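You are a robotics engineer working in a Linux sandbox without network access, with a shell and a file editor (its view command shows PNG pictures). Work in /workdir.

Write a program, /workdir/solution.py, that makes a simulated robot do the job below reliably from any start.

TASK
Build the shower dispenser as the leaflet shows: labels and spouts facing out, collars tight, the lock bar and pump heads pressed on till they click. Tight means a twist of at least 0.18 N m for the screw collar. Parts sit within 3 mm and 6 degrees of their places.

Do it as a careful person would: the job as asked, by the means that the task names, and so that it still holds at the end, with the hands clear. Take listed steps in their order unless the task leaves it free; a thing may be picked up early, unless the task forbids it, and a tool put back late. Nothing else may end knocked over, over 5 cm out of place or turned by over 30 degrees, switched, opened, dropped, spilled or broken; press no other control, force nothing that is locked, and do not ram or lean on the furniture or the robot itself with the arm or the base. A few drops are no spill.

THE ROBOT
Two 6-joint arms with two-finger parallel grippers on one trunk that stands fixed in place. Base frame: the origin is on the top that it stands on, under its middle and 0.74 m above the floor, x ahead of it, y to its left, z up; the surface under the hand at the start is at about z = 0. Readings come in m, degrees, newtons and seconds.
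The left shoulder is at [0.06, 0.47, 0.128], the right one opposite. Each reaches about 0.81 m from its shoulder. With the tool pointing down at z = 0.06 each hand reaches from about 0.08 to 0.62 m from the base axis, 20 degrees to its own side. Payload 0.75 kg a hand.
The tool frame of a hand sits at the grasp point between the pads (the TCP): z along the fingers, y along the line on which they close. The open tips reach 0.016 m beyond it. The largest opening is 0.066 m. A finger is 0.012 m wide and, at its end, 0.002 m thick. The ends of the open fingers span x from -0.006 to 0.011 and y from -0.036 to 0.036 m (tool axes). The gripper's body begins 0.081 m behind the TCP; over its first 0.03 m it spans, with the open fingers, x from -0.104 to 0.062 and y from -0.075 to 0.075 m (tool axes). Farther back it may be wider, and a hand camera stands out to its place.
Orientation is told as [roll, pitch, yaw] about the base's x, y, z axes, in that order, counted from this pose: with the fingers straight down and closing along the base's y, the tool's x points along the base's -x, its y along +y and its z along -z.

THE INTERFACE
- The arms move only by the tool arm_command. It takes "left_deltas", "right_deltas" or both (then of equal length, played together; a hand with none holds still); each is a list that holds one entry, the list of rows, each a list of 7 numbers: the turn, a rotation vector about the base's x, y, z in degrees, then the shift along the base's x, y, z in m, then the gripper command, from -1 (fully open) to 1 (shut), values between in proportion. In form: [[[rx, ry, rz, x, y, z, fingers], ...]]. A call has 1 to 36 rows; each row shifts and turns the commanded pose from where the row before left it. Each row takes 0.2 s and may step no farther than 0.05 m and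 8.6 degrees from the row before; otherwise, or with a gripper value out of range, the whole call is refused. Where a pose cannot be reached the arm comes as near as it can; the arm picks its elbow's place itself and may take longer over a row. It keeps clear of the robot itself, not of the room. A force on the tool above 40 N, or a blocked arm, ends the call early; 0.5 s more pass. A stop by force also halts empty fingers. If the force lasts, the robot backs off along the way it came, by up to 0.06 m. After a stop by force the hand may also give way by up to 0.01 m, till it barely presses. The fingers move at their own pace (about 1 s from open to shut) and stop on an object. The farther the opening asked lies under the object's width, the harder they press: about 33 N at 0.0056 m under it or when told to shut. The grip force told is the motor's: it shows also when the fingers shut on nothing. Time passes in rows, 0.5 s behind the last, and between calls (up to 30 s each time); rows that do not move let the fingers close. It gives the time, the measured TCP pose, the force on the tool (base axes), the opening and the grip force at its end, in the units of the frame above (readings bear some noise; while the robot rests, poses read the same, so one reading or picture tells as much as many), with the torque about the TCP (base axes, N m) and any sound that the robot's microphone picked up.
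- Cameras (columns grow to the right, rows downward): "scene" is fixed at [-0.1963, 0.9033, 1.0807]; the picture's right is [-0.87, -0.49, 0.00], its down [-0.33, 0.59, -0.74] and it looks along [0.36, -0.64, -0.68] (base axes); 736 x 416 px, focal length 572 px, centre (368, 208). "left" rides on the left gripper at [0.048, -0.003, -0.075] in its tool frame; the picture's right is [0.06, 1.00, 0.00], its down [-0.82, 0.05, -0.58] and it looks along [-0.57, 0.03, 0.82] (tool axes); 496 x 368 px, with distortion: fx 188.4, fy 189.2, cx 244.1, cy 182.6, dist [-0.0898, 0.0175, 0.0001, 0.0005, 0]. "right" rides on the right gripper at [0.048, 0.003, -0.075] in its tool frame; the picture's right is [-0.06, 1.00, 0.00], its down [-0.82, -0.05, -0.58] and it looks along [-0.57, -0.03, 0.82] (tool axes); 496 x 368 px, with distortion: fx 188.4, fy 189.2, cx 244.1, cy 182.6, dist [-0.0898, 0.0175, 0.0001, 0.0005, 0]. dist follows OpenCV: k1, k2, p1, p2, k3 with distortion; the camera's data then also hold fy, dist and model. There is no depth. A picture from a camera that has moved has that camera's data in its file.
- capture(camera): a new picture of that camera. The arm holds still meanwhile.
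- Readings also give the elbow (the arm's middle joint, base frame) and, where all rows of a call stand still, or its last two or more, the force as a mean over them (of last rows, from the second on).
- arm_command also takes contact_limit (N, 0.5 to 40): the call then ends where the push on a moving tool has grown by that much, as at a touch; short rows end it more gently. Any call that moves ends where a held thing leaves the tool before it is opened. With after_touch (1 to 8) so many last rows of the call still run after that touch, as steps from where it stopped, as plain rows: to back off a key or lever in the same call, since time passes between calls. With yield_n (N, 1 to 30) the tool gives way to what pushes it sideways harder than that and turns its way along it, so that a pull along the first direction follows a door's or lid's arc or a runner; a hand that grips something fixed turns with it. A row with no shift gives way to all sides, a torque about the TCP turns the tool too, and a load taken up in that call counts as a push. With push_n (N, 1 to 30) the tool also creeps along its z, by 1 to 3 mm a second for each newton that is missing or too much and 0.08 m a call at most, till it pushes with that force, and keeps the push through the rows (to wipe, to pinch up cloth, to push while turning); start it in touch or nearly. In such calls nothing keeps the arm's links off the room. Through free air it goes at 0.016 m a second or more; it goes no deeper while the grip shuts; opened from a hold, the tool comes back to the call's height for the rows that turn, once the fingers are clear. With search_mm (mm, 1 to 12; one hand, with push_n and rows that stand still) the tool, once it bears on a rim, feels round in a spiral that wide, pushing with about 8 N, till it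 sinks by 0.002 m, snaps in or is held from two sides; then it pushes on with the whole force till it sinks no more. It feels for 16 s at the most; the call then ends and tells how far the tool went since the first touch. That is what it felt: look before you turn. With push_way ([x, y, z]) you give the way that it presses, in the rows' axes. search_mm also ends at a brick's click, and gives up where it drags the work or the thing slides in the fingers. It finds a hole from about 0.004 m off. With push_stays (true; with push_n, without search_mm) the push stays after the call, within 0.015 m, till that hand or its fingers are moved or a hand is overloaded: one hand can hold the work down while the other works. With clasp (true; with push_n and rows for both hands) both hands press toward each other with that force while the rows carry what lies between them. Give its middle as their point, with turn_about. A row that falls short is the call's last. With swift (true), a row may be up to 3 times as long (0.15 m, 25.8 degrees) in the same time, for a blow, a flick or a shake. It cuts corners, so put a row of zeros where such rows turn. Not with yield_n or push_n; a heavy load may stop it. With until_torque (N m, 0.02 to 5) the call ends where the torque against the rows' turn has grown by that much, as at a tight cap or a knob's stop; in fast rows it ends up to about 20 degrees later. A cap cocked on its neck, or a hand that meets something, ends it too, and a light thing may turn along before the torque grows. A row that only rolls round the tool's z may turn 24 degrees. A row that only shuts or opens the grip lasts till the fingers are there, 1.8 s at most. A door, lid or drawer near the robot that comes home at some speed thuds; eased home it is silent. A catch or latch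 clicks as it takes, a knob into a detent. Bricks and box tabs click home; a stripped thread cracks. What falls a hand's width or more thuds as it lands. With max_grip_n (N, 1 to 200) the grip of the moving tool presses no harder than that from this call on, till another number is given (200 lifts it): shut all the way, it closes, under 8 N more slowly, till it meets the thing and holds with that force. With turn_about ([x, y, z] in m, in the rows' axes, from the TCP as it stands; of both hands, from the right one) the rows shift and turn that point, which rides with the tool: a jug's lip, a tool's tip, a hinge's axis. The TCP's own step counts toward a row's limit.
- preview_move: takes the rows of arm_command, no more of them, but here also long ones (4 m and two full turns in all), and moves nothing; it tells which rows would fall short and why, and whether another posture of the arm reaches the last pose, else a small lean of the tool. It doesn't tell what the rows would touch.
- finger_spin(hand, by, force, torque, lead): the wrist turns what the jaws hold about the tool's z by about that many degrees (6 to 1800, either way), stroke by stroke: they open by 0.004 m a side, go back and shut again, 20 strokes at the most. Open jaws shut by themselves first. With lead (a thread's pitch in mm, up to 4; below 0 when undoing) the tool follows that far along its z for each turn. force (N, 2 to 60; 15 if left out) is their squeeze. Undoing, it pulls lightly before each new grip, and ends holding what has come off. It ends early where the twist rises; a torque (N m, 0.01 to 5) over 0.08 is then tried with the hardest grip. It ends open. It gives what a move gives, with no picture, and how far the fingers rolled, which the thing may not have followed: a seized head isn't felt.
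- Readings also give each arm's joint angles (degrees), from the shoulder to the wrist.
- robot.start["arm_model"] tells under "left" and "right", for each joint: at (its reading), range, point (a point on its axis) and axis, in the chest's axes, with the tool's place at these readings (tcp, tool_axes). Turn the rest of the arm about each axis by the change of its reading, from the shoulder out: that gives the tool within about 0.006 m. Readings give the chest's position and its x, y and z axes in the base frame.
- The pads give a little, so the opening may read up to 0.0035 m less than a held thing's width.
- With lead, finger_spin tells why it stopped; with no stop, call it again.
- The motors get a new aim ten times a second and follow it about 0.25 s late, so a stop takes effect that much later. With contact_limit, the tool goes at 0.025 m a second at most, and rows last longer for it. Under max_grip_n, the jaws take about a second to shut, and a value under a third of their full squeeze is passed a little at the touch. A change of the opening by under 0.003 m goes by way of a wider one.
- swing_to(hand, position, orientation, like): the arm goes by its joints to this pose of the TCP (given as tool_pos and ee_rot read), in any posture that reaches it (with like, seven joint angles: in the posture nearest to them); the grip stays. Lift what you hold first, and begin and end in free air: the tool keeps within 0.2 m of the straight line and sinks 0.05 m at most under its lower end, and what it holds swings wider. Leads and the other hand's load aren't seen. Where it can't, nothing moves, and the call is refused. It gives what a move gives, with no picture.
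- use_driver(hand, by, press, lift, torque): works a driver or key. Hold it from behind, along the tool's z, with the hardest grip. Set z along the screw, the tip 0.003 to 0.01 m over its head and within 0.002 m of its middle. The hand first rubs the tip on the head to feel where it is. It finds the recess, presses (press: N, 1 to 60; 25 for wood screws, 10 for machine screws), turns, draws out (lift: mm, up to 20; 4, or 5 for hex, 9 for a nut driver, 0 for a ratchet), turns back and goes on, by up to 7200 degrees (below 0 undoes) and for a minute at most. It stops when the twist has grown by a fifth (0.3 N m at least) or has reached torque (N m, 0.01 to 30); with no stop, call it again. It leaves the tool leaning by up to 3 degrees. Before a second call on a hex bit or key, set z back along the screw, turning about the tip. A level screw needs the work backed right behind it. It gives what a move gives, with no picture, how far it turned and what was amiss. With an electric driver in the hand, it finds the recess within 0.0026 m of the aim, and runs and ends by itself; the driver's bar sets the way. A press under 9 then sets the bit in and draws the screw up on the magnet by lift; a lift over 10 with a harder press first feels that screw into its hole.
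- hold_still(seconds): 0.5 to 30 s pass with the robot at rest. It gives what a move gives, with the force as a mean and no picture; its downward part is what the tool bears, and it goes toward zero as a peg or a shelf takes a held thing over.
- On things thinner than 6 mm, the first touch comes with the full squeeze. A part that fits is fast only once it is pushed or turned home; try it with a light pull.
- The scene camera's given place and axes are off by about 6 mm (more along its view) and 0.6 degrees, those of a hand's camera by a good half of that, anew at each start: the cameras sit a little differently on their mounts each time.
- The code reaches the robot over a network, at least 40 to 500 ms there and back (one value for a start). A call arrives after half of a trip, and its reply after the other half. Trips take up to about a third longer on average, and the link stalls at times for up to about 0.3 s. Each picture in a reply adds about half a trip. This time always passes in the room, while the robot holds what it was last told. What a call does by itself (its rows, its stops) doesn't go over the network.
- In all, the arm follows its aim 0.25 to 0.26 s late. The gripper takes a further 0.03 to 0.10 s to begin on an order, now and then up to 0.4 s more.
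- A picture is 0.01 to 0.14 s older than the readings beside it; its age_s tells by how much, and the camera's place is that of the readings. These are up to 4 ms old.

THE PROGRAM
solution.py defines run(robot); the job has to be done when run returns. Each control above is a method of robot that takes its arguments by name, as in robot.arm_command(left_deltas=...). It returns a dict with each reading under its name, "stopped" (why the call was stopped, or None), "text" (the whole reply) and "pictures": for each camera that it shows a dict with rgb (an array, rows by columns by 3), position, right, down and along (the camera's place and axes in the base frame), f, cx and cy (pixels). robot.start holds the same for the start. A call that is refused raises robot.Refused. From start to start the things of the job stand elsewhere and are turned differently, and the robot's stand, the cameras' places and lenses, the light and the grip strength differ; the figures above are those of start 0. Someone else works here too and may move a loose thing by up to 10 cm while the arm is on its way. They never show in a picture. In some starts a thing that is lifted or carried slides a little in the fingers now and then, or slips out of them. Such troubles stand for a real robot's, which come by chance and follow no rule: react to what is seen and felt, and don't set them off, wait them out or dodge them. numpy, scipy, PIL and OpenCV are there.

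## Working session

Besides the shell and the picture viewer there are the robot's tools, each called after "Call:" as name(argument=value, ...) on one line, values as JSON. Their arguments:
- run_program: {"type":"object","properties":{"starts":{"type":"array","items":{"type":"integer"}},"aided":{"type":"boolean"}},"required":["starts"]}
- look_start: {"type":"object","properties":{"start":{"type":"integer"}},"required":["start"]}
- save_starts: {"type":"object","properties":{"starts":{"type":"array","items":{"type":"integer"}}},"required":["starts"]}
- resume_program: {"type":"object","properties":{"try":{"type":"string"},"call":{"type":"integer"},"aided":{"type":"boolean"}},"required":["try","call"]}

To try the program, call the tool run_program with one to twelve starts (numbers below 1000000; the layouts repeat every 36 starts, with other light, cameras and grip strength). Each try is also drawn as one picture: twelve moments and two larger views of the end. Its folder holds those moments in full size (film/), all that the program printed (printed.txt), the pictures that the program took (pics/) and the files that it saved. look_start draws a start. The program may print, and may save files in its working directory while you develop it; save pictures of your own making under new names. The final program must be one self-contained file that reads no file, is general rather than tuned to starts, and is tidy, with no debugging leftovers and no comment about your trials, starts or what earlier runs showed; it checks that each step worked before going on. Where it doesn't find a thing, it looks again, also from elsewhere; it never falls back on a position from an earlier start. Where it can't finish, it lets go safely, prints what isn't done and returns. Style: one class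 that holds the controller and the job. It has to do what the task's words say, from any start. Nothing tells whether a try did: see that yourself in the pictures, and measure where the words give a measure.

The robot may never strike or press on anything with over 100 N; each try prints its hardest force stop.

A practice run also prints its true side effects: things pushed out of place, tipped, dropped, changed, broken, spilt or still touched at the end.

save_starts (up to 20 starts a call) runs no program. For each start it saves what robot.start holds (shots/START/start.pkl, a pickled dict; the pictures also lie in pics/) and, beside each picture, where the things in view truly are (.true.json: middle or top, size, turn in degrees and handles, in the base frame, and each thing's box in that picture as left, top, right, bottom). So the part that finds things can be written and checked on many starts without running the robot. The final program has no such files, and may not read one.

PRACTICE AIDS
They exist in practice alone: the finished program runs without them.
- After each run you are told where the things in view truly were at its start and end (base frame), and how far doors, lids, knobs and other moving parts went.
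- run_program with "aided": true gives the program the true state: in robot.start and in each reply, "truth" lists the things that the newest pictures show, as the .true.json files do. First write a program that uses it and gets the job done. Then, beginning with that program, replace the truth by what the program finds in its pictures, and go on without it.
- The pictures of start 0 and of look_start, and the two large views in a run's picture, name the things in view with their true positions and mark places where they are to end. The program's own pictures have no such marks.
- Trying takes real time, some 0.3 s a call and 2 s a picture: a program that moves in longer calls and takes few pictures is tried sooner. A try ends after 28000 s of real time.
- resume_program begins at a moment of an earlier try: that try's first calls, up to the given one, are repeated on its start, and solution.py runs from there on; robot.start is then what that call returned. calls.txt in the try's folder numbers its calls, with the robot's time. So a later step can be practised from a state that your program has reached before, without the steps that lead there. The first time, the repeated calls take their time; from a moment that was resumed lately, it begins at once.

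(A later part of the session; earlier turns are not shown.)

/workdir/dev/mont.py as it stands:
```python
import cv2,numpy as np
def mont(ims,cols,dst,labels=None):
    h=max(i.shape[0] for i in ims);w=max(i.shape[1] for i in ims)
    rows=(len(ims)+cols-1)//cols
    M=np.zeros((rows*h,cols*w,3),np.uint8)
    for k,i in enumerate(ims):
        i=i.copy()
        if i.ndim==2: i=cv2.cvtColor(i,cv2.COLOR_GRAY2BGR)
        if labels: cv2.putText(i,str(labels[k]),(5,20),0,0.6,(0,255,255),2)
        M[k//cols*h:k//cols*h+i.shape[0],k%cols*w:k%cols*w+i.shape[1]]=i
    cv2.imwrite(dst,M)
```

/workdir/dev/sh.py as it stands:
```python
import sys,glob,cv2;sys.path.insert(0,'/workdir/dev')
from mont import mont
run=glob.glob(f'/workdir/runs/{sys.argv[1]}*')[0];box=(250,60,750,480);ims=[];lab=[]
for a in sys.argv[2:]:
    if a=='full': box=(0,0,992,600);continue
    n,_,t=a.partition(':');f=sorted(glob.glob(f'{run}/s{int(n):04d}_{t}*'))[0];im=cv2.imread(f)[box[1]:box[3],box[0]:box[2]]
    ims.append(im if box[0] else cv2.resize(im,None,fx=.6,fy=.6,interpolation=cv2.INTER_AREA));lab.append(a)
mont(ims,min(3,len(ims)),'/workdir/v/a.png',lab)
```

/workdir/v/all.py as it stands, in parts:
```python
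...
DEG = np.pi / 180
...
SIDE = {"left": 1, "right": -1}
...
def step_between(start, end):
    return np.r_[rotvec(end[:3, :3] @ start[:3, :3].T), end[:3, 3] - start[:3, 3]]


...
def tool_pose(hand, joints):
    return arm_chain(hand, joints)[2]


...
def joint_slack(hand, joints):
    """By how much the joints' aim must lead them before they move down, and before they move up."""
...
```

Call:
run_program(starts=[13,3], aided=true)

```text
start 13: the program ran to its end; ended at 544 s after 228 calls; force stops 0; side effects: none; picture: runs/019_start13/film.png
truly, at the start (base frame, m): orange dispenser bottle middle [0.049, 0.189, 0.071], turned 53.0 degrees; dip tube pump middle [0.395, -0.33, 0.094], turned -90.0 degrees; white dispenser bottle middle [0.421, 0.306, 0.071], turned 125.0 degrees; dip tube pump middle [0.395, -0.39, 0.094], turned -90.0 degrees; green dispenser bottle middle [0.409, 0.066, 0.071], turned -72.0 degrees; dip tube pump middle [0.395, -0.45, 0.094], turned -90.0 degrees; screw collar middle [0.323, -0.388, 0.009], turned -36.0 degrees; pump head middle [0.422, -0.007, 0.011], turned 109.0 degrees; screw collar middle [0.383, -0.088, 0.009], turned 138.0 degrees; pump head middle [0.211, -0.292, 0.011], turned 95.0 degrees; screw collar middle [0.412, -0.227, 0.009], turned -155.0 degrees; pump head middle [0.2, -0.217, 0.011], turned -74.0 degrees; lock bar middle [0.155, 0.006, 0.003], turned -77.0 degrees
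truly, at the end (base frame, m): orange dispenser bottle middle [0.049, 0.189, 0.071], turned 53.0 degrees; dip tube pump middle [0.3, -0.168, 0.106], turned -61.0 degrees; white dispenser bottle middle [0.421, 0.306, 0.071], turned 125.0 degrees; dip tube pump middle [0.395, -0.39, 0.094], turned -90.0 degrees; green dispenser bottle middle [0.3, -0.167, 0.079], turned -90.0 degrees; dip tube pump middle [0.395, -0.45, 0.094], turned -90.0 degrees; screw collar middle [0.323, -0.388, 0.009], turned -36.0 degrees; pump head middle [0.422, -0.007, 0.011], turned 109.0 degrees; screw collar middle [0.3, -0.167, 0.146], turned 144.0 degrees; pump head middle [0.211, -0.292, 0.011], turned 95.0 degrees; screw collar middle [0.412, -0.227, 0.009], turned -155.0 degrees; pump head middle [0.2, -0.217, 0.011], turned -74.0 degrees; lock bar middle [0.155, 0.006, 0.003], turned -77.0 degrees; leaflet middle [0.646, -0.035, 0.133], turned -93.0 degrees
pped': 'the twist at the wrist rose to the torque asked for', 'fingers rolled': 737.0, 'strokes': 7}
159 spun 0.07 (1.5 -4.7) -12.3 65.7 76
160    T (er bottle [0.3, -0.168, 0.079] -91.0 0 [0.008, 0.149]) (ew collar [0.3, -0.168, 0.146] 151.0 0 [0.137, 0.155])
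165   # finger_spin {'stopped': 'the twist at the wrist rose to the torque asked for', 'fingers rolled': 19.0, 'strokes': 2}
165 spun 0.12 (1.4 -0.8) 7.0 51.3 14
166    T (er bottle [0.3, -0.168, 0.079] -91.0 0 [0.008, 0.149]) (ew collar [0.3, -0.168, 0.146] 149.0 0 [0.137, 0.155])
171   # finger_spin {'stopped': 'the twist at the wrist rose to the torque asked for', 'fingers rolled': 12.0, 'strokes': 2}
171 spun 0.2 (0.5 -4.7) 22.6 50.3 14
172    T (er bottle [0.3, -0.168, 0.079] -89.0 0 [0.008, 0.149]) (ew collar [0.3, -0.168, 0.146] 150.0 0 [0.137, 0.155])
175   # finger_spin {'stopped': 'the twist at the wrist rose to the torque asked for', 'fingers rolled': 12.0, 'strokes': 2}
175 spun 0.3 (0.2 -5.0) 46.5 50.4 14
176    T (er bottle [0.301, -0.168, 0.079] -90.0 0 [0.008, 0.149]) (ew collar [0.301, -0.168, 0.146] 147.0 0 [0.137, 0.155])
179   # finger_spin {'stopped': 'the twist at the wrist rose to the torque asked for', 'fingers rolled': 29.0, 'strokes': 2}
179 spun 0.3 (0.6 -5.2) 75.1 50.2 15
180    T (er bottle [0.3, -0.168, 0.079] -93.0 0 [0.008, 0.149]) (ew collar [0.3, -0.168, 0.146] 144.0 0 [0.137, 0.155])
189   # finger_spin {'fingers rolled': 90.0, 'strokes': 2}
189 spun 0.45 (9.0 -3.2) 152.8 49.9 18
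190    T (er bottle [0.301, -0.167, 0.079] -90.0 0 [0.008, 0.149]) (ew collar [0.301, -0.167, 0.146] 147.0 0 [0.137, 0.155])
199   # finger_spin {'fingers rolled': 90.0, 'strokes': 2}
199 spun 0.6 (6.1 -1.9) 120.7 66.1 29
200    T (er bottle [0.299, -0.167, 0.079] -91.0 0 [0.008, 0.149]) (ew collar [0.299, -0.167, 0.146] 143.0 0 [0.137, 0.155])
206   # finger_spin {'fingers rolled': 90.0, 'strokes': 2}
206 spun 0.8 (0.9 -3.4) 149.0 51.4 15
207    T (er bottle [0.301, -0.168, 0.079] -91.0 0 [0.008, 0.149]) (ew collar [0.301, -0.168, 0.146] 143.0 0 [0.137, 0.155])
212   # finger_spin {'fingers rolled': 90.0, 'strokes': 2}
212 spun 1.1 (1.0 -3.4) 117.0 50.9 23
213    T (er bottle [0.3, -0.168, 0.079] -92.0 0 [0.008, 0.149]) (ew collar [0.3, -0.168, 0.146] 143.0 0 [0.137, 0.155])
218   # finger_spin {'fingers rolled': 90.0, 'strokes': 2}
218 spun 1.5 (3.4 -1.9) 145.8 51.1 16
219    T (er bottle [0.3, -0.167, 0.079] -90.0 0 [0.008, 0.149]) (ew collar [0.3, -0.167, 0.146] 144.0 0 [0.137, 0.155])

start 3: the program ran to its end; ended at 552 s after 240 calls; force stops 0; side effects: none; picture: runs/019_start3/film.png
truly, at the start (base frame, m): orange dispenser bottle middle [0.322, 0.157, 0.071], turned 119.0 degrees; dip tube pump middle [0.345, -0.18, 0.094], turned -90.0 degrees; white dispenser bottle middle [0.343, 0.443, 0.071], turned 60.0 degrees; dip tube pump middle [0.345, -0.24, 0.094], turned -90.0 degrees; green dispenser bottle middle [0.282, 0.306, 0.071], turned -179.0 degrees; dip tube pump middle [0.345, -0.3, 0.094], turned -90.0 degrees; screw collar middle [0.371, 0.049, 0.009], turned -33.0 degrees; pump head middle [0.206, -0.383, 0.011], turned -86.0 degrees; screw collar middle [0.086, 0.01, 0.009], turned -86.0 degrees; pump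 head middle [0.448, -0.205, 0.011], turned -127.0 degrees; screw collar middle [0.356, -0.054, 0.009], turned 127.0 degrees; pump head middle [0.123, -0.101, 0.011], turned 22.0 degrees; lock bar middle [0.057, 0.231, 0.003], turned 170.0 degrees; leaflet middle [0.601, 0.013, 0.133], turned -88.0 degrees
truly, at the end (base frame, m): orange dispenser bottle middle [0.322, 0.157, 0.071], turned 119.0 degrees; dip tube pump middle [0.25, -0.017, 0.107], turned -141.0 degrees; white dispenser bottle middle [0.343, 0.443, 0.071], turned 60.0 degrees; dip tube pump middle [0.345, -0.24, 0.094], turned -90.0 degrees; green dispenser bottle middle [0.25, -0.018, 0.079], turned -93.0 degrees; dip tube pump middle [0.345, -0.3, 0.094], turned -90.0 degrees; screw collar middle [0.371, 0.049, 0.009], turned -33.0 degrees; pump head middle [0.206, -0.383, 0.011], turned -86.0 degrees; screw collar middle [0.086, 0.01, 0.009], turned -86.0 degrees; pump head middle [0.448, -0.205, 0.011], turned -127.0 degrees; screw collar middle [0.265, 0.051, 0.025], turned 84.0 degrees; pump head middle [0.123, -0.101, 0.011], turned 22.0 degrees; lock bar middle [0.057, 0.231, 0.003], turned 170.0 degrees; leaflet middle [0.601, 0.013, 0.133], turned -88.0 degrees
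167   # finger_spin {'stopped': 'the twist at the wrist rose to the torque asked for', 'fingers rolled': 1.0, 'strokes': 2}
167 spun 0.07 (2.3 0.6) -4.9 40.7 14
168    T (er bottle [0.25, -0.018, 0.079] -89.0 0 [0.008, 0.149])
174   # finger_spin {'stopped': 'the twist at the wrist rose to the torque asked for', 'fingers rolled': 6.0, 'strokes': 2}
174 spun 0.12 (2.9 -3.4) 4.5 40.3 13
175    T (er bottle [0.25, -0.018, 0.079] -89.0 0 [0.008, 0.149])
180   # finger_spin {'stopped': 'the twist at the wrist rose to the torque asked for', 'fingers rolled': 13.0, 'strokes': 2}
180 spun 0.2 (2.0 -3.7) 32.7 40.9 14
181    T (er bottle [0.25, -0.019, 0.079] -89.0 0 [0.008, 0.149])
186   # finger_spin {'fingers rolled': 90.0, 'strokes': 2}
186 spun 0.3 (1.8 -3.9) 122.6 40.7 9
187    T (er bottle [0.25, -0.018, 0.079] -93.0 0 [0.008, 0.149])
192   # finger_spin {'stopped': 'the twist at the wrist rose to the torque asked for', 'fingers rolled': 30.0, 'strokes': 3}
192 spun 0.3 (3.7 -3.9) 135.5 39.2 29
193    T (er bottle [0.25, -0.018, 0.079] -93.0 0 [0.008, 0.149])
198   # finger_spin {'fingers rolled': 90.0, 'strokes': 2}
198 spun 0.45 (1.5 -3.4) 132.6 59.4 31
199    T (er bottle [0.25, -0.017, 0.079] -91.0 0 [0.008, 0.149])
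205   # finger_spin {'fingers rolled': 90.0, 'strokes': 2}
205 spun 0.6 (3.3 -2.9) 149.8 39.1 24
206    T (er bottle [0.25, -0.018, 0.079] -92.0 0 [0.008, 0.149])
211   # finger_spin {'fingers rolled': 90.0, 'strokes': 3}
211 spun 0.8 (5.6 2.8) 126.4 40.1 32
212    T (er bottle [0.25, -0.018, 0.079] -93.0 0 [0.008, 0.149])
221   # finger_spin {'stopped': 'it turns too hard, or the strokes slip, at about 0.37 N m', 'fingers rolled': 57.0, 'strokes': 2}
221 spun 1.1 (6.6 -0.6) 142.2 38.1 24
222    T (er bottle [0.251, -0.017, 0.079] -90.0 0 [0.008, 0.149])
230   # finger_spin {'fingers rolled': 90.0, 'strokes': 2}
230 spun 1.5 (4.2 2.8) 138.1 59.7 29
231    T (er bottle [0.25, -0.018, 0.079] -93.0 0 [0.008, 0.149])
```

```bash
cd /workdir && sed -n 14,40p runs/019_start3/log.txt | cut -c1-260; ls runs/019_start3/*.jpg | tr '\n' ' ' | sed 's/runs\/019_start3\///g'
```

```text
94 width 12.6
99 held pump m0.86/22 [ 0.4 -1.5  0.3] [-0.3 -0.4 -0. ]
99 seat green m0.97/40 [-0.1 -0.3 -0.5] [ 2.   0.8 -0.1]
102 entry (0.5 132.7)
103  pump m0.91/22 [ 0.  -0.4  0.2] [ 0.5  0.3 -0.5]
114 down 3.5 (1.4 1.5)
117 left pump m0.89/41 [-0.1  0.1 -2.8] [0.6 0.2 0.6]
117 move collar right 1.2 (0 4) (0 1) True
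120 pick sight collar m1.00/35 [-0.  0. -0.] [-0.3  0.5 -0.3]
124 at (0.8 -1.8)
125 width 32.4
130 held collar m0.89/18 [-1.8  0.7 -0. ] [-0.5 -0.7  0.3]
130 seat pump m0.85/42 [ 0.1  0.1 -0.2] [-1.   0.1 -0.2]
137 entry (20.4 44.4)
144 boss (7.1 23.9)
146 down (1.0 31.5) [-0.4 -1.8 -2.5] [-0.8  1.5 10.3 -0.   8.2 -0.6]
147   # arm_command {'stopped': 'stopped in row 3 (right hand): it sank and bears again, or is held from two sides; the commanded pose is now the measured one', 'the right tool went since the first touch': [0.0001, 0.0015, -0.0375], 'stopped in row 3 (right ha
147 searched (3.2 -6.5) [ 0.  -0.1  2.4]
150 left collar m0.40/27 [-0.1  0.6  0.1] [-1.9  0.4 -0.2]
151    T 
153 c collar m0.12/30 [-0.2  0.2 -0.1] [-1.9 -0.5  0.2]
166 grip (0.4 -1.2) [ 69.   29.8  61.8  -4.5  90.  -40.2]
167   # finger_spin {'stopped': 'the twist at the wrist rose to the torque asked for', 'fingers rolled': 1.0, 'strokes': 2}
167 spun 0.07 (2.3 0.6) -4.9 40.7 14
168    T (er bottle [0.25, -0.018, 0.079] -89.0 0 [0.008, 0.149])
174   # finger_spin {'stopped': 'the twist at the wrist rose to the torque asked for', 'fingers rolled': 6.0, 'strokes': 2}
174 spun 0.12 (2.9 -3.4) 4.5 40.3 13
s0062_pick_sight.jpg s0071_held.jpg s0071_seat.jpg s0086_left.jpg s0090_pick_sight.jpg s0099_held.jpg s0099_seat.jpg s0103_.jpg s0117_left.jpg s0120_pick_sight.jpg s0130_held.jpg s0130_seat.jpg s0150_left.jpg s0153_c.jpg s0169_spun.jpg s0176_spun.jpg s0182_spun.jpg s0188_spun.jpg s0194_spun.jpg s0200_spun.jpg s0207_spun.jpg s0213_spun.jpg s0223_spun.jpg s0232_spun.jpg 
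```

```bash
cd /workdir && cat > dev/aims.py <<'EOF'
from lib import *
def load(run):
    out=[];f=open(glob.glob(f'/workdir/runs/{run}*')[0]+'/aims.pkl','rb')
    while True:
        try: out.append(pickle.load(f))
        except EOFError: return out
if __name__=='__main__':
    np.set_printoptions(precision=1)
    for n,h,c,c2,q0,l0,aim,q,F in load(sys.argv[1]):
        if int(sys.argv[2])<=n<=int(sys.argv[3]): print(n,h[0],c,c2,'p',tool_pose(h,q)[:3,3]*1e3,'q',q/DEG,'lead',(aim-q)/DEG,'F',F)
EOF
python3 dev/aims.py 019_start3 126 150; python3 dev/sh.py 019_start3 120 130:held 130:seat 150 153
```

```text
126 r follow glide p [360.7 -49.4  50.9] q [56.2 38.6 65.9 -4.8 77.8 -2.5] lead [-0.2 -2.6  1.   0.2 -1.8 -0.4] F [ 0.   0.6 -3.6]
127 r follow sweep p [359.9 -45.4 188.6] q [ 56.5  39.1  38.4  -4.7 105.   -2.4] lead [-0.4 -4.   4.1  0.1 -3.1 -0.3] F [-1.6 -1.7 -2.2]
128 r follow sweep p [330.8 -59.9 224. ] q [ 58.7  31.6  44.6  -5.4 106.2  -5.5] lead [-0.2 -3.4  3.5  0.1 -2.9 -0.3] F [ 7.  12.1  4.6]
129 r follow sweep p [256.1   8.3 226.5] q [ 69.8  43.7  22.2  -6.  116.3  -2.2] lead [-0.5 -5.7 10.3  0.3 -6.4  0.1] F [ -3.2 -10.   -4.6]
131 r follow glide p [256.4   8.2 236. ] q [ 69.7  48.2  11.3  -6.2 121.9  -2.7] lead [ -0.9 -20.5  37.3   1.  -21.1   0.9] F [-0.2 -2.1  0.1]
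132 r correct settle p [249.2 -19.1 185.1] q [ 69.2  49.4  21.8  -6.1 126.8  -2. ] lead [-0.8 -1.7 29.5  1.1 -3.1  0.4] F [ 4.3  8.5 28.4]
133 r correct settle p [249.5 -15.  166.8] q [ 69.2  44.6  34.1  -5.  117.2  -1.7] lead [-0.9 -2.2 20.7  0.3  1.2 -0.3] F [ 5.2 13.3  3. ]
134 r correct settle p [253.8  -8.6 196.2] q [ 69.2  37.2  40.6  -5.3 108.5  -2. ] lead [-1.  -1.7 17.   0.1  4.2 -0.3] F [ 4.7 13.3  3.3]
135 r correct settle p [259.1  -0.8 201.9] q [69.1 32.2 48.  -5.4 98.9 -1.8] lead [-1.  -0.4 13.  -0.   7.  -0.5] F [ 4.8 12.   3.3]
136 r correct settle p [256.3  -8.  221.1] q [69.1 29.6 48.7 -5.4 99.5 -1.8] lead [-1.1 -0.9 13.7  0.   7.3 -0.6] F [ 4.4 10.7  4.4]
137 r correct settle p [263.1   3.4 206. ] q [68.8 28.2 54.1 -5.3 91.1 -1.8] lead [-0.9  0.1 10.6 -0.1  8.8 -0.7] F [ 3.4 10.3  2.9]
138 r follow glide p [272.7  50.3 255.7] q [69.7 28.4 46.9 -5.5 82.2 -1.3] lead [-0.5 -2.1 10.7  0.1 11.5 -0.7] F [4.3 9.3 2.8]
139 r correct settle p [250.9 -12.4 214.6] q [69.5 24.3 58.8 -5.4 91.2 -1.6] lead [-0.8  0.7 10.6 -0.   8.9 -0.6] F [2.7 7.9 2.3]
140 r correct settle p [260.6   4.5 187.8] q [69.1 24.2 64.5 -5.3 80.5 -1.7] lead [-0.7  3.2  6.7 -0.2 10.7 -0.6] F [1.7 5.3 5.7]
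141 r correct settle p [267.6  16.2 222.4] q [68.9 27.1 53.5 -5.4 87.1 -2. ] lead [-0.6  1.6  8.9 -0.2 10.2 -0.4] F [-2.6 -8.9 -4.1]
142 r correct settle p [258.6  -7.7 204. ] q [68.9 26.1 57.9 -5.5 90.7 -1.3] lead [-0.5  2.9 10.  -0.   9.4 -0.6] F [ 3.6  8.  11.3]
143 r correct settle p [254.1 -15.5 193.9] q [69.1 26.1 59.8 -5.5 91.6 -1.5] lead [-0.6  4.2  9.7  0.2  8.9 -0.7] F [1.5 2.  8.1]
144 r correct settle p [256.3  -6.8 185.7] q [69.1 28.6 57.1 -5.2 92.2 -1.9] lead [-0.6  2.9  9.4 -0.   8.3 -0.5] F [-3.4 -8.8 -4.1]
145 r correct lower p [255.2  -9.6 193.1] q [69.1 27.5 57.7 -5.2 92.2 -1.9] lead [-0.7  1.2 10.  -0.2  8.5 -0.4] F [2.4 8.7 1.7]
146 r correct lower p [254.9 -12.7 193.4] q [69.1 27.5 57.5 -5.5 93.3 -1.6] lead [-0.8  1.5 10.3 -0.   8.2 -0.6] F [-0.4 -1.8 -2.5]
149 r follow glide p [255.6  -9.1 218.2] q [69.5 29.1 50.1 -6.4 98.7 -1.3] lead [ 0.1  0.6 -0.5 -0.1  0.3  0. ] F [-3.4 -9.4 -3.3]
```

View /workdir/v/a.png

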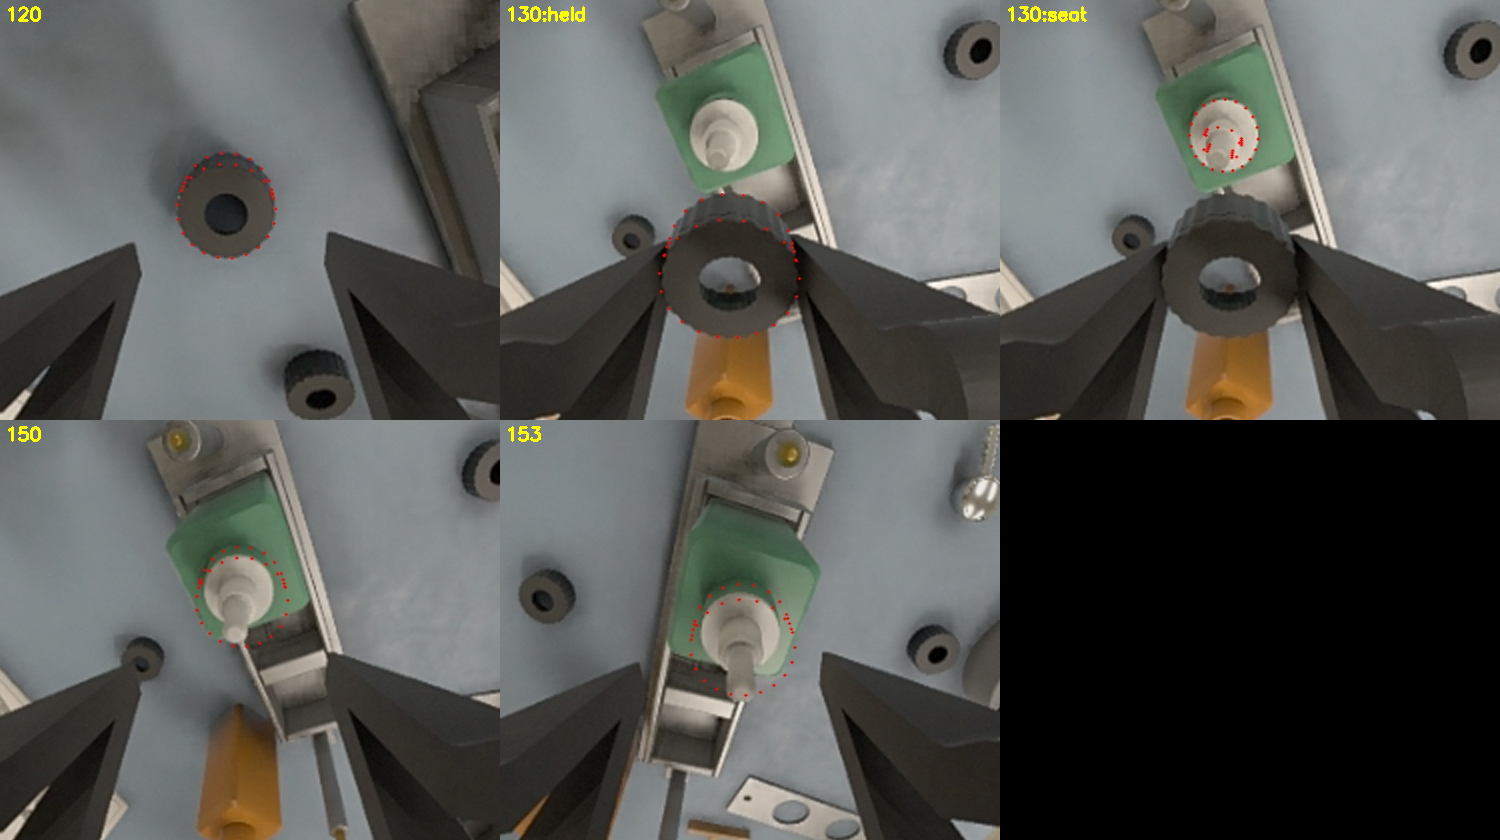

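```bash
cd /workdir && cat > dev/drift.py <<'EOF'
from aims import *
import matplotlib;matplotlib.use('Agg');import matplotlib.pyplot as plt
runs=sys.argv[1:];fig,ax=plt.subplots(len(runs),2,figsize=(16,3*len(runs)),squeeze=False)
for r,a in zip(runs,ax):
    for hand,b in zip(SIDE,a):
        D=[x for x in load(r) if x[1]==hand]
        res=[]
        for n,h,c,c2,q0,l0,aim,q,F in D:
            lo,hi=joint_slack(h,q);s=step_between(tool_pose(h,q+(lo+hi)/2),tool_pose(h,aim));res.append([n,*(s[:3]/DEG),*(s[3:]*1e3)])
        res=np.array(res)
        for k,l in enumerate(['rx','ry','rz','x','y','z']): b.plot(res[:,0],res[:,k+1]*(5 if k<3 else 1),'.-' if k>2 else ':',label=l)
        b.set_ylim(-15,15);b.set_title(r+hand);b.grid()
ax[0,0].legend();plt.tight_layout();plt.savefig('/workdir/v/a.png',dpi=90)
EOF
python3 dev/drift.py 016_start3 016_start11 016_start13 019_start3
```

```text
Traceback (most recent call last):
  File "/workdir/dev/drift.py", line 2, in <module>
    import matplotlib;matplotlib.use('Agg');import matplotlib.pyplot as plt
    ^^^^^^^^^^^^^^^^^
ModuleNotFoundError: No module named 'matplotlib'
```

View /workdir/v/a.png

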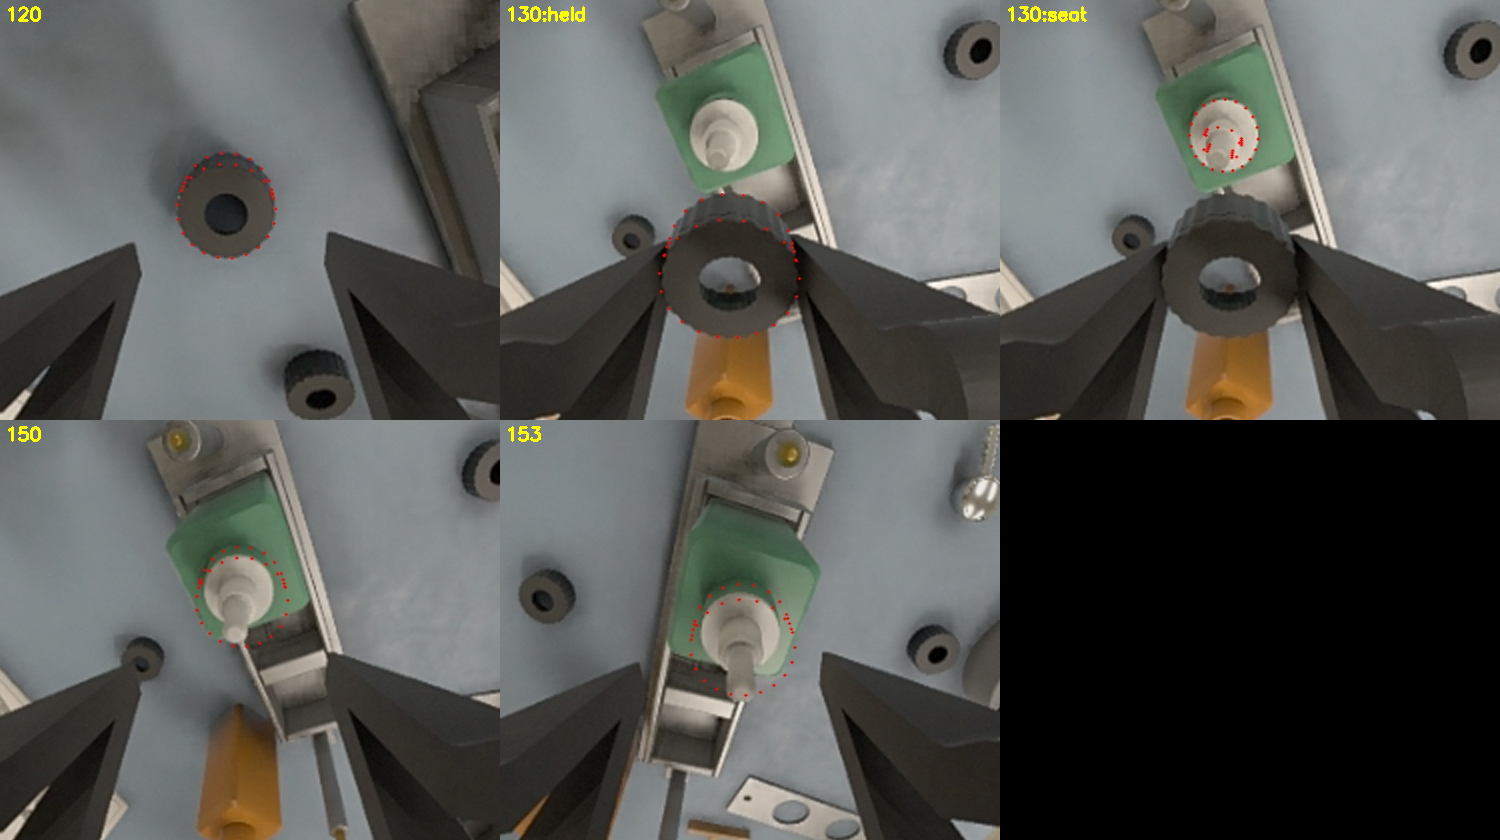

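```bash
cd /workdir && cat > dev/drift.py <<'EOF'
from aims import *
np.set_printoptions(precision=1)
for n,h,c,c2,q0,l0,aim,q,F in load(sys.argv[1]):
    if c2 in sys.argv[3:] and h[0]==sys.argv[2]:
        lo,hi=joint_slack(h,q);l=aim-q
        want=np.where(q-q0>.5*DEG,hi,np.where(q-q0<-.5*DEG,lo,np.clip(l,lo,hi)))
        s=step_between(tool_pose(h,q+want),tool_pose(h,aim));print(n,c2,'dq',(q-q0)/DEG//1,'res',s[:3]/DEG,s[3:]*1e3)
EOF
python3 dev/drift.py 019_start3 r sweep glide; sed -n 55,70p runs/019_start3/calls.txt | tr '\n' ';'
```

```text
32 sweep dq [ 0. -1.  6.  0. -7. -1.] res [ 0.  -0.1 -0.1] [-0.8 -0.2 -1.4]
34 sweep dq [35.  5. -5.  0. -2. 35.] res [-0.1  0.2  0. ] [-0.5 -0.6 -0.6]
36 sweep dq [ 24.  16. -18.  -1.   1.  23.] res [ 0.1 -0.3 -0.1] [ 0.3  2.4 -0.1]
38 sweep dq [ 12.  28. -42.  -1.  12.  11.] res [ 0.1 -0.1 -0.2] [-0.1 -1.6  0.3]
40 sweep dq [  2.  -6.  11.   6. -28.   7.] res [-0.1  0.  -0.1] [ 0.  -0.7  0.2]
42 sweep dq [ 10.  -2.  -7. -22.  33. -59.] res [ 0.2 -0.2  0.1] [-1.6 -1.2 -0.8]
44 sweep dq [-22.  -6.  13.  15. -13. -37.] res [ 0.2 -0.2  0.3] [-4.   1.5  0.3]
46 sweep dq [ -7. -44.  47.   0.  -6.  -7.] res [-0.   0.   0.1] [-2.2 -0.9 -0.8]
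48 sweep dq [ 15.   9.  -9.   0.  -2. 165.] res [-0.4  0.2 -0.2] [-2.9 -0.5 -1.9]
50 sweep dq [ -3.  39. -50.  -1.   9.  17.] res [ 0.1 -0.  -0.3] [-2.3  1.2  2.9]
52 sweep dq [ -1. -13.  14. -22. -15.  -1.] res [-0.3 -0.2 -0.6] [-1.4 -0.5  0.1]
54 sweep dq [-24.   1.   0.  15.   1. -23.] res [ 0.2 -0.   0.1] [-1.9  1.4 -1.4]
56 sweep dq [-37. -20.  23.   6.  -8. -37.] res [-0.2  0.2 -0.1] [-1.4  0.5 -2.5]
58 sweep dq [-46. -20.  14.   0.  14.  94.] res [ 0.1  0.1 -0.2] [-2.5 -0.7 -1. ]
60 sweep dq [  35.    5.   -9.    0.    3. -195.] res [-0.3 -0.2 -0. ] [-2.1 -0.7 -2.5]
88 sweep dq [ 59.  29. -20. -21. -10.   6.] res [0.1 0.  0.2] [-0.7 -4.1 -0. ]
89 sweep dq [ 3.  2.  1.  0. -3.  4.] res [ 0.1 -0.1  0.2] [-0.2 -2.2  0.9]
91 glide dq [-1.  0.  4. -1. -5.  1.] res [-0.1  0.   0.3] [ 0.  -0.4 -2.1]
95 glide dq [  0.   1. -29.  -1.  26.  -8.] res [ 0.2 -0.4  0.1] [-0.7 -2.3  1. ]
96 sweep dq [ 0.  2. -8. -1.  5. -2.] res [ 0.3 -0.2  0.4] [-0.7 -1.1  0.2]
97 sweep dq [ 18.   6. -13.   2.  -1. -26.] res [-0.  -0.1  0.1] [-0.6 -2.6  0.6]
98 sweep dq [  2.  -5.  11.   2. -12. -17.] res [ 0.2 -0.   0.3] [ 0.1 -0.6 -0.6]
100 glide dq [ -5.  10. -18.   1.   6.  -5.] res [ 0.1 -0.1  0.4] [-2.4 -0.4  1.3]
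107 glide dq [ -1.  -8.  26.   0. -21.   3.] res [ 0.2 -0.2  0.1] [ 0.1 -1.2 -0.4]
116 glide dq [  0.   0. -12.   0.  11.  -2.] res [-0.7  0.3  0.3] [ 0.  -1.6 -8.1]
118 sweep dq [-17.  17. -24.   8.  17. 133.] res [ 0.9 -0.4  0.4] [ 0.3 -2.  -2.8]
119 sweep dq [ -1.  -1.  25.   0. -26.   0.] res [ 0.6 -0.4  0.2] [ 1.7 -0.9 -4.3]
121 glide dq [-1.  2.  1.  0. -5.  0.] res [ 0.7 -0.4  0.3] [ 0.4 -2.  -2.7]
126 glide dq [ 0. -2. -5. -1.  6.  0.] res [ 0.6 -0.4  0.3] [-0.4 -1.6 -4.1]
127 sweep dq [  0.   0. -28.   0.  27.   0.] res [ 0.2 -0.2  0.3] [ 0.2 -3.1 -7.8]
128 sweep dq [ 2. -8.  6. -1.  1. -4.] res [ 1.1 -0.5  0.1] [ 2.2 -1.  -4.5]
129 sweep dq [ 11.  12. -23.  -1.  10.   3.] res [ 1.  -0.2  0.2] [ 4.  -5.3 -3.8]
131 glide dq [ -1.   4. -11.  -1.   5.  -1.] res [ 3.4 -1.3  0.5] [ -2.3 -23.4  -2.6]
138 glide dq [ 0.  0. -8. -1. -9.  0.] res [-21.9   8.3  -1.3] [-17.1 -65.  -79. ]
149 glide dq [ -1.   0. -13.   0.  11.  -1.] res [-1.1  0.4 -0.2] [-0.1 -0.2 -8.6]
152 sweep dq [ -2.   0.   4.   2.  -3. -40.] res [-1.1 -0.6  0.3] [-1.5 -0.3 -7.8]
240 glide dq [  0.   0. -14.   0.  11.  -1.] res [-1.2  0.4  0.1] [-1.  -2.7 -5.8]
55 79.5 s capture;56 82.1 s arm_command;57 82.2 s capture;58 87.4 s arm_command;59 87.5 s capture;60 95.2 s arm_command;61 127.5 s arm_command;62 127.6 s capture;63 129.3 s arm_command;64 130.5 s arm_command;65 131.7 s arm_command;66 132.9 s arm_command;67 134.5 s arm_command;68 136.9 s arm_command;69 141.5 s arm_command;70 143.9 s arm_command;
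```

```bash
cd /workdir && python3 dev/aims.py 019_start3 106 121; for s in 3 11 13; do echo; python3 dev/drift.py 016_start$s r sweep glide | tail -n +16 | awk '{print $1,$2,$(NF-2),$(NF-1),$NF}' | tr '\n' ';'; done
```

```text
106 r correct lower p [253.4 -13.6 281. ] q [  72.4   27.4   41.6  -13.9  104.  -139. ] lead [ 0.  -2.1  0.8 -0.1 -0.7  0.3] F [ 3.9 10.7  5.7]
107 r follow glide p [252.6 -17.4 206.4] q [  72.4   20.3   67.8  -13.7   83.4 -135.5] lead [ 0.1 -2.2  0.7 -0.3 -0.8  0.2] F [3.9 9.4 2.5]
108 r correct lower p [253.4 -18.2 199.9] q [  72.4   20.2   69.2  -13.9   82.2 -135.1] lead [ 0.2 -2.1  0.6 -0.1 -0.7  0.1] F [1.5 9.2 2.2]
109 r correct lower p [252.4 -17.8 191.8] q [  72.5   20.2   70.8  -14.1   80.6 -134.8] lead [ 0.1 -1.8  0.2  0.1 -0.1 -0.1] F [ 1.2  4.5 -0.2]
110 r correct lower p [252.  -18.4 185.7] q [  72.6   20.1   72.   -14.1   79.6 -134.5] lead [ 0.1 -0.8  0.2  0.2 -0.3 -0.2] F [0.3 3.1 2.7]
111 r correct lower p [251.2 -17.6 178.4] q [  72.6   20.4   73.   -14.    78.5 -134.3] lead [-0.  -0.5  0.3  0.2 -0.5 -0.4] F [-0.7  1.7  2.8]
112 r correct lower p [252.  -16.8 172.9] q [  72.6   20.4   74.1  -14.2   77.  -134.3] lead [-0.1 -0.2  0.4  0.3 -0.2 -0.4] F [-0.3 -1.   6.3]
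113 r correct lower p [252.  -16.2 172.8] q [  72.7   20.4   74.2  -14.3   76.7 -134.2] lead [-0.3 -0.2  1.   0.5 -0.6 -0.1] F [ 0.8  4.5 12.1]
114 r correct lower p [251.8 -16.7 172.6] q [  72.7   20.    74.8  -14.3   76.2 -133.9] lead [-0.3  0.1  1.1  0.5 -0.5 -0.3] F [ 1.2  4.5 14.3]
116 r follow glide p [253.2 -16.8 228.2] q [  72.5   20.6   63.2  -13.8   87.3 -135.6] lead [-0.3 -0.4  0.4  0.2 -0.5 -0.3] F [-2.2 -7.4 -3.8]
118 r follow sweep p [359.1 -48.2 192.5] q [ 56.5  37.8  40.   -4.8 104.3  -2.6] lead [-0.4 -2.1  3.1  0.4 -2.8 -0.1] F [-6.3 -9.8 -4.4]
119 r follow sweep p [358.3 -49.7  63.9] q [56.4 37.2 65.8 -4.6 78.9 -2.5] lead [-0.4 -2.2  1.3  0.2 -2.  -0.5] F [ 7.1  9.5 -0.4]
121 r follow glide p [359.1 -48.2  33.9] q [56.4 39.4 67.7 -4.6 74.8 -2.4] lead [-0.3 -0.8  1.8  0.1 -2.2 -0.5] F [-0.2  1.6  2.2]

145 sweep [-0.5 2. -1.1];146 sweep [-0.8 -1.4 -0.3];148 glide -1.2 1. ];152 glide 2.4 2.8 -8.6];153 sweep [0.8 0.6 0.7];154 sweep 2.9 -2.3 2.5];155 sweep 0.1 -0.2 1.1];157 glide 0.2 -0.1 2.6];163 glide [1. 0.5 0.6];171 glide 0.4 2.8 -29.9];173 sweep [-2.6 -2. -9.9];174 sweep [-2.2 -0.7 -8.6];176 glide [-1.3 -1. -7.9];183 glide 1.8 0.6 -15.9];184 sweep [-0.4 -0.3 -9.9];185 sweep 0.4 -2.2 -7.5];186 sweep [-0.5 -1.3 -8.4];188 glide 0.1 -1.1 -5.8];200 glide 1. -1.7 -8.7];211 glide -1. -1.1 -12.6];213 sweep -0.7 -0.3 -11.1];214 sweep -1.9 -1. -11.9];216 glide [-1.2 -0.3 -9.7];223 glide 2.7 -15. ];224 sweep -2.8 0.7 -11.1];226 sweep -2.5 -10. ];227 sweep -2.5 -0.6 -10.7];229 glide -0.1 -9. ];239 glide 0.1 -2.6 -11.2];250 glide 0.1 -2.7 -13.2];
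164 sweep [-0.9 0.8 1.1];165 sweep [0.2 0.9 1.5];167 glide [0.1 0.6 0.6];171 glide 1.7 3.1 -8.4];172 sweep 0.6 -0.5 0.2];173 sweep [-0.2 -0.1 2.7];174 sweep [0.3 1.1 2.4];176 glide 1.3 2. ];184 glide 2. 2.8 -13.6];192 glide [-1. 0.3 -0.2];194 sweep [-2. 3.2 0.7];195 sweep 1.1 1. ];197 glide [-1.7 0.5 1.5];201 glide 2.4 -8. ];202 sweep [-1.6 -0.5 0.8];203 sweep [-0.9 -0.5 1.6];204 sweep -0.5 3. ];206 glide [-2.2 0.1 2.4];214 glide [-0.8 0.1 2.1];221 glide [-0.2 -0.3 -0.5];223 sweep [-1.1 0.8 0.2];224 sweep [-1.5 0.6 2.8];226 glide [-1.1 -0.4 1.6];230 glide -0.3 -2. ];231 sweep [-0.9 -0.3 -0.4];232 sweep 0.4 -0.1 0.5];233 sweep [-1.8 -0.6 2.3];235 glide [-0.4 -0.6 0.5];241 glide [-0.3 0.6 0.5];250 glide [-2.5 0.8 -2.4];
121 sweep 2.4 -2.4 2.3];122 sweep [-0.4 0.4 1.8];124 glide [0. 0.7 1.4];128 glide [-2.1 0.1 5.7];129 sweep [-0.7 1.5 -0.1];130 sweep [-1.9 3.3 0.9];131 sweep [-2.4 1.5 2.2];132 sweep [-2.7 1.2 -0.6];134 glide [-1.9 -0.8 -0.5];135 glide [-1.8 1.3 0.1];145 glide [-2.2 -0.6 -1.7];149 glide [-0.7 0.6 -1.2];151 sweep [-2. 1. 0.2];153 glide [-1.8 0.5 0.7];157 glide [-0. 0.3 -3.2];158 sweep [-3.1 1.6 1.4];159 sweep [-2.4 -0.5 2.7];160 sweep [-2.1 -0.7 2.1];162 glide [-2.7 0.5 2.5];167 glide [-0.8 0.8 1.8];176 glide [-1.1 0.8 0.8];178 sweep [-1.6 0.9 0.8];179 sweep [-1.4 1.9 0.5];181 glide [-2.5 0.8 1.1];185 glide 2.6 1.2 -5.6];186 sweep [-0.1 0.2 0.3];187 sweep [-3.3 0.3 2.1];188 sweep [-3.5 0. 0.7];190 glide 1.2 0. ];197 glide [-0.4 0.9 0.3];204 glide [-2.5 -0. -0.5];206 sweep 2.7 1. ];207 sweep [-2.8 1.8 1.3];209 glide [-3.6 0.7 1.6];213 glide 0. 1.5 -1.5];214 sweep [-2.5 1. 0.9];215 sweep [-2.9 -2.9 1.4];216 sweep [-2.4 0.3 0.9];218 glide [-2.6 1.1 0.2];228 glide [-0.5 1.6 -7.4];235 glide [-1.3 -0.3 -1.4];
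```

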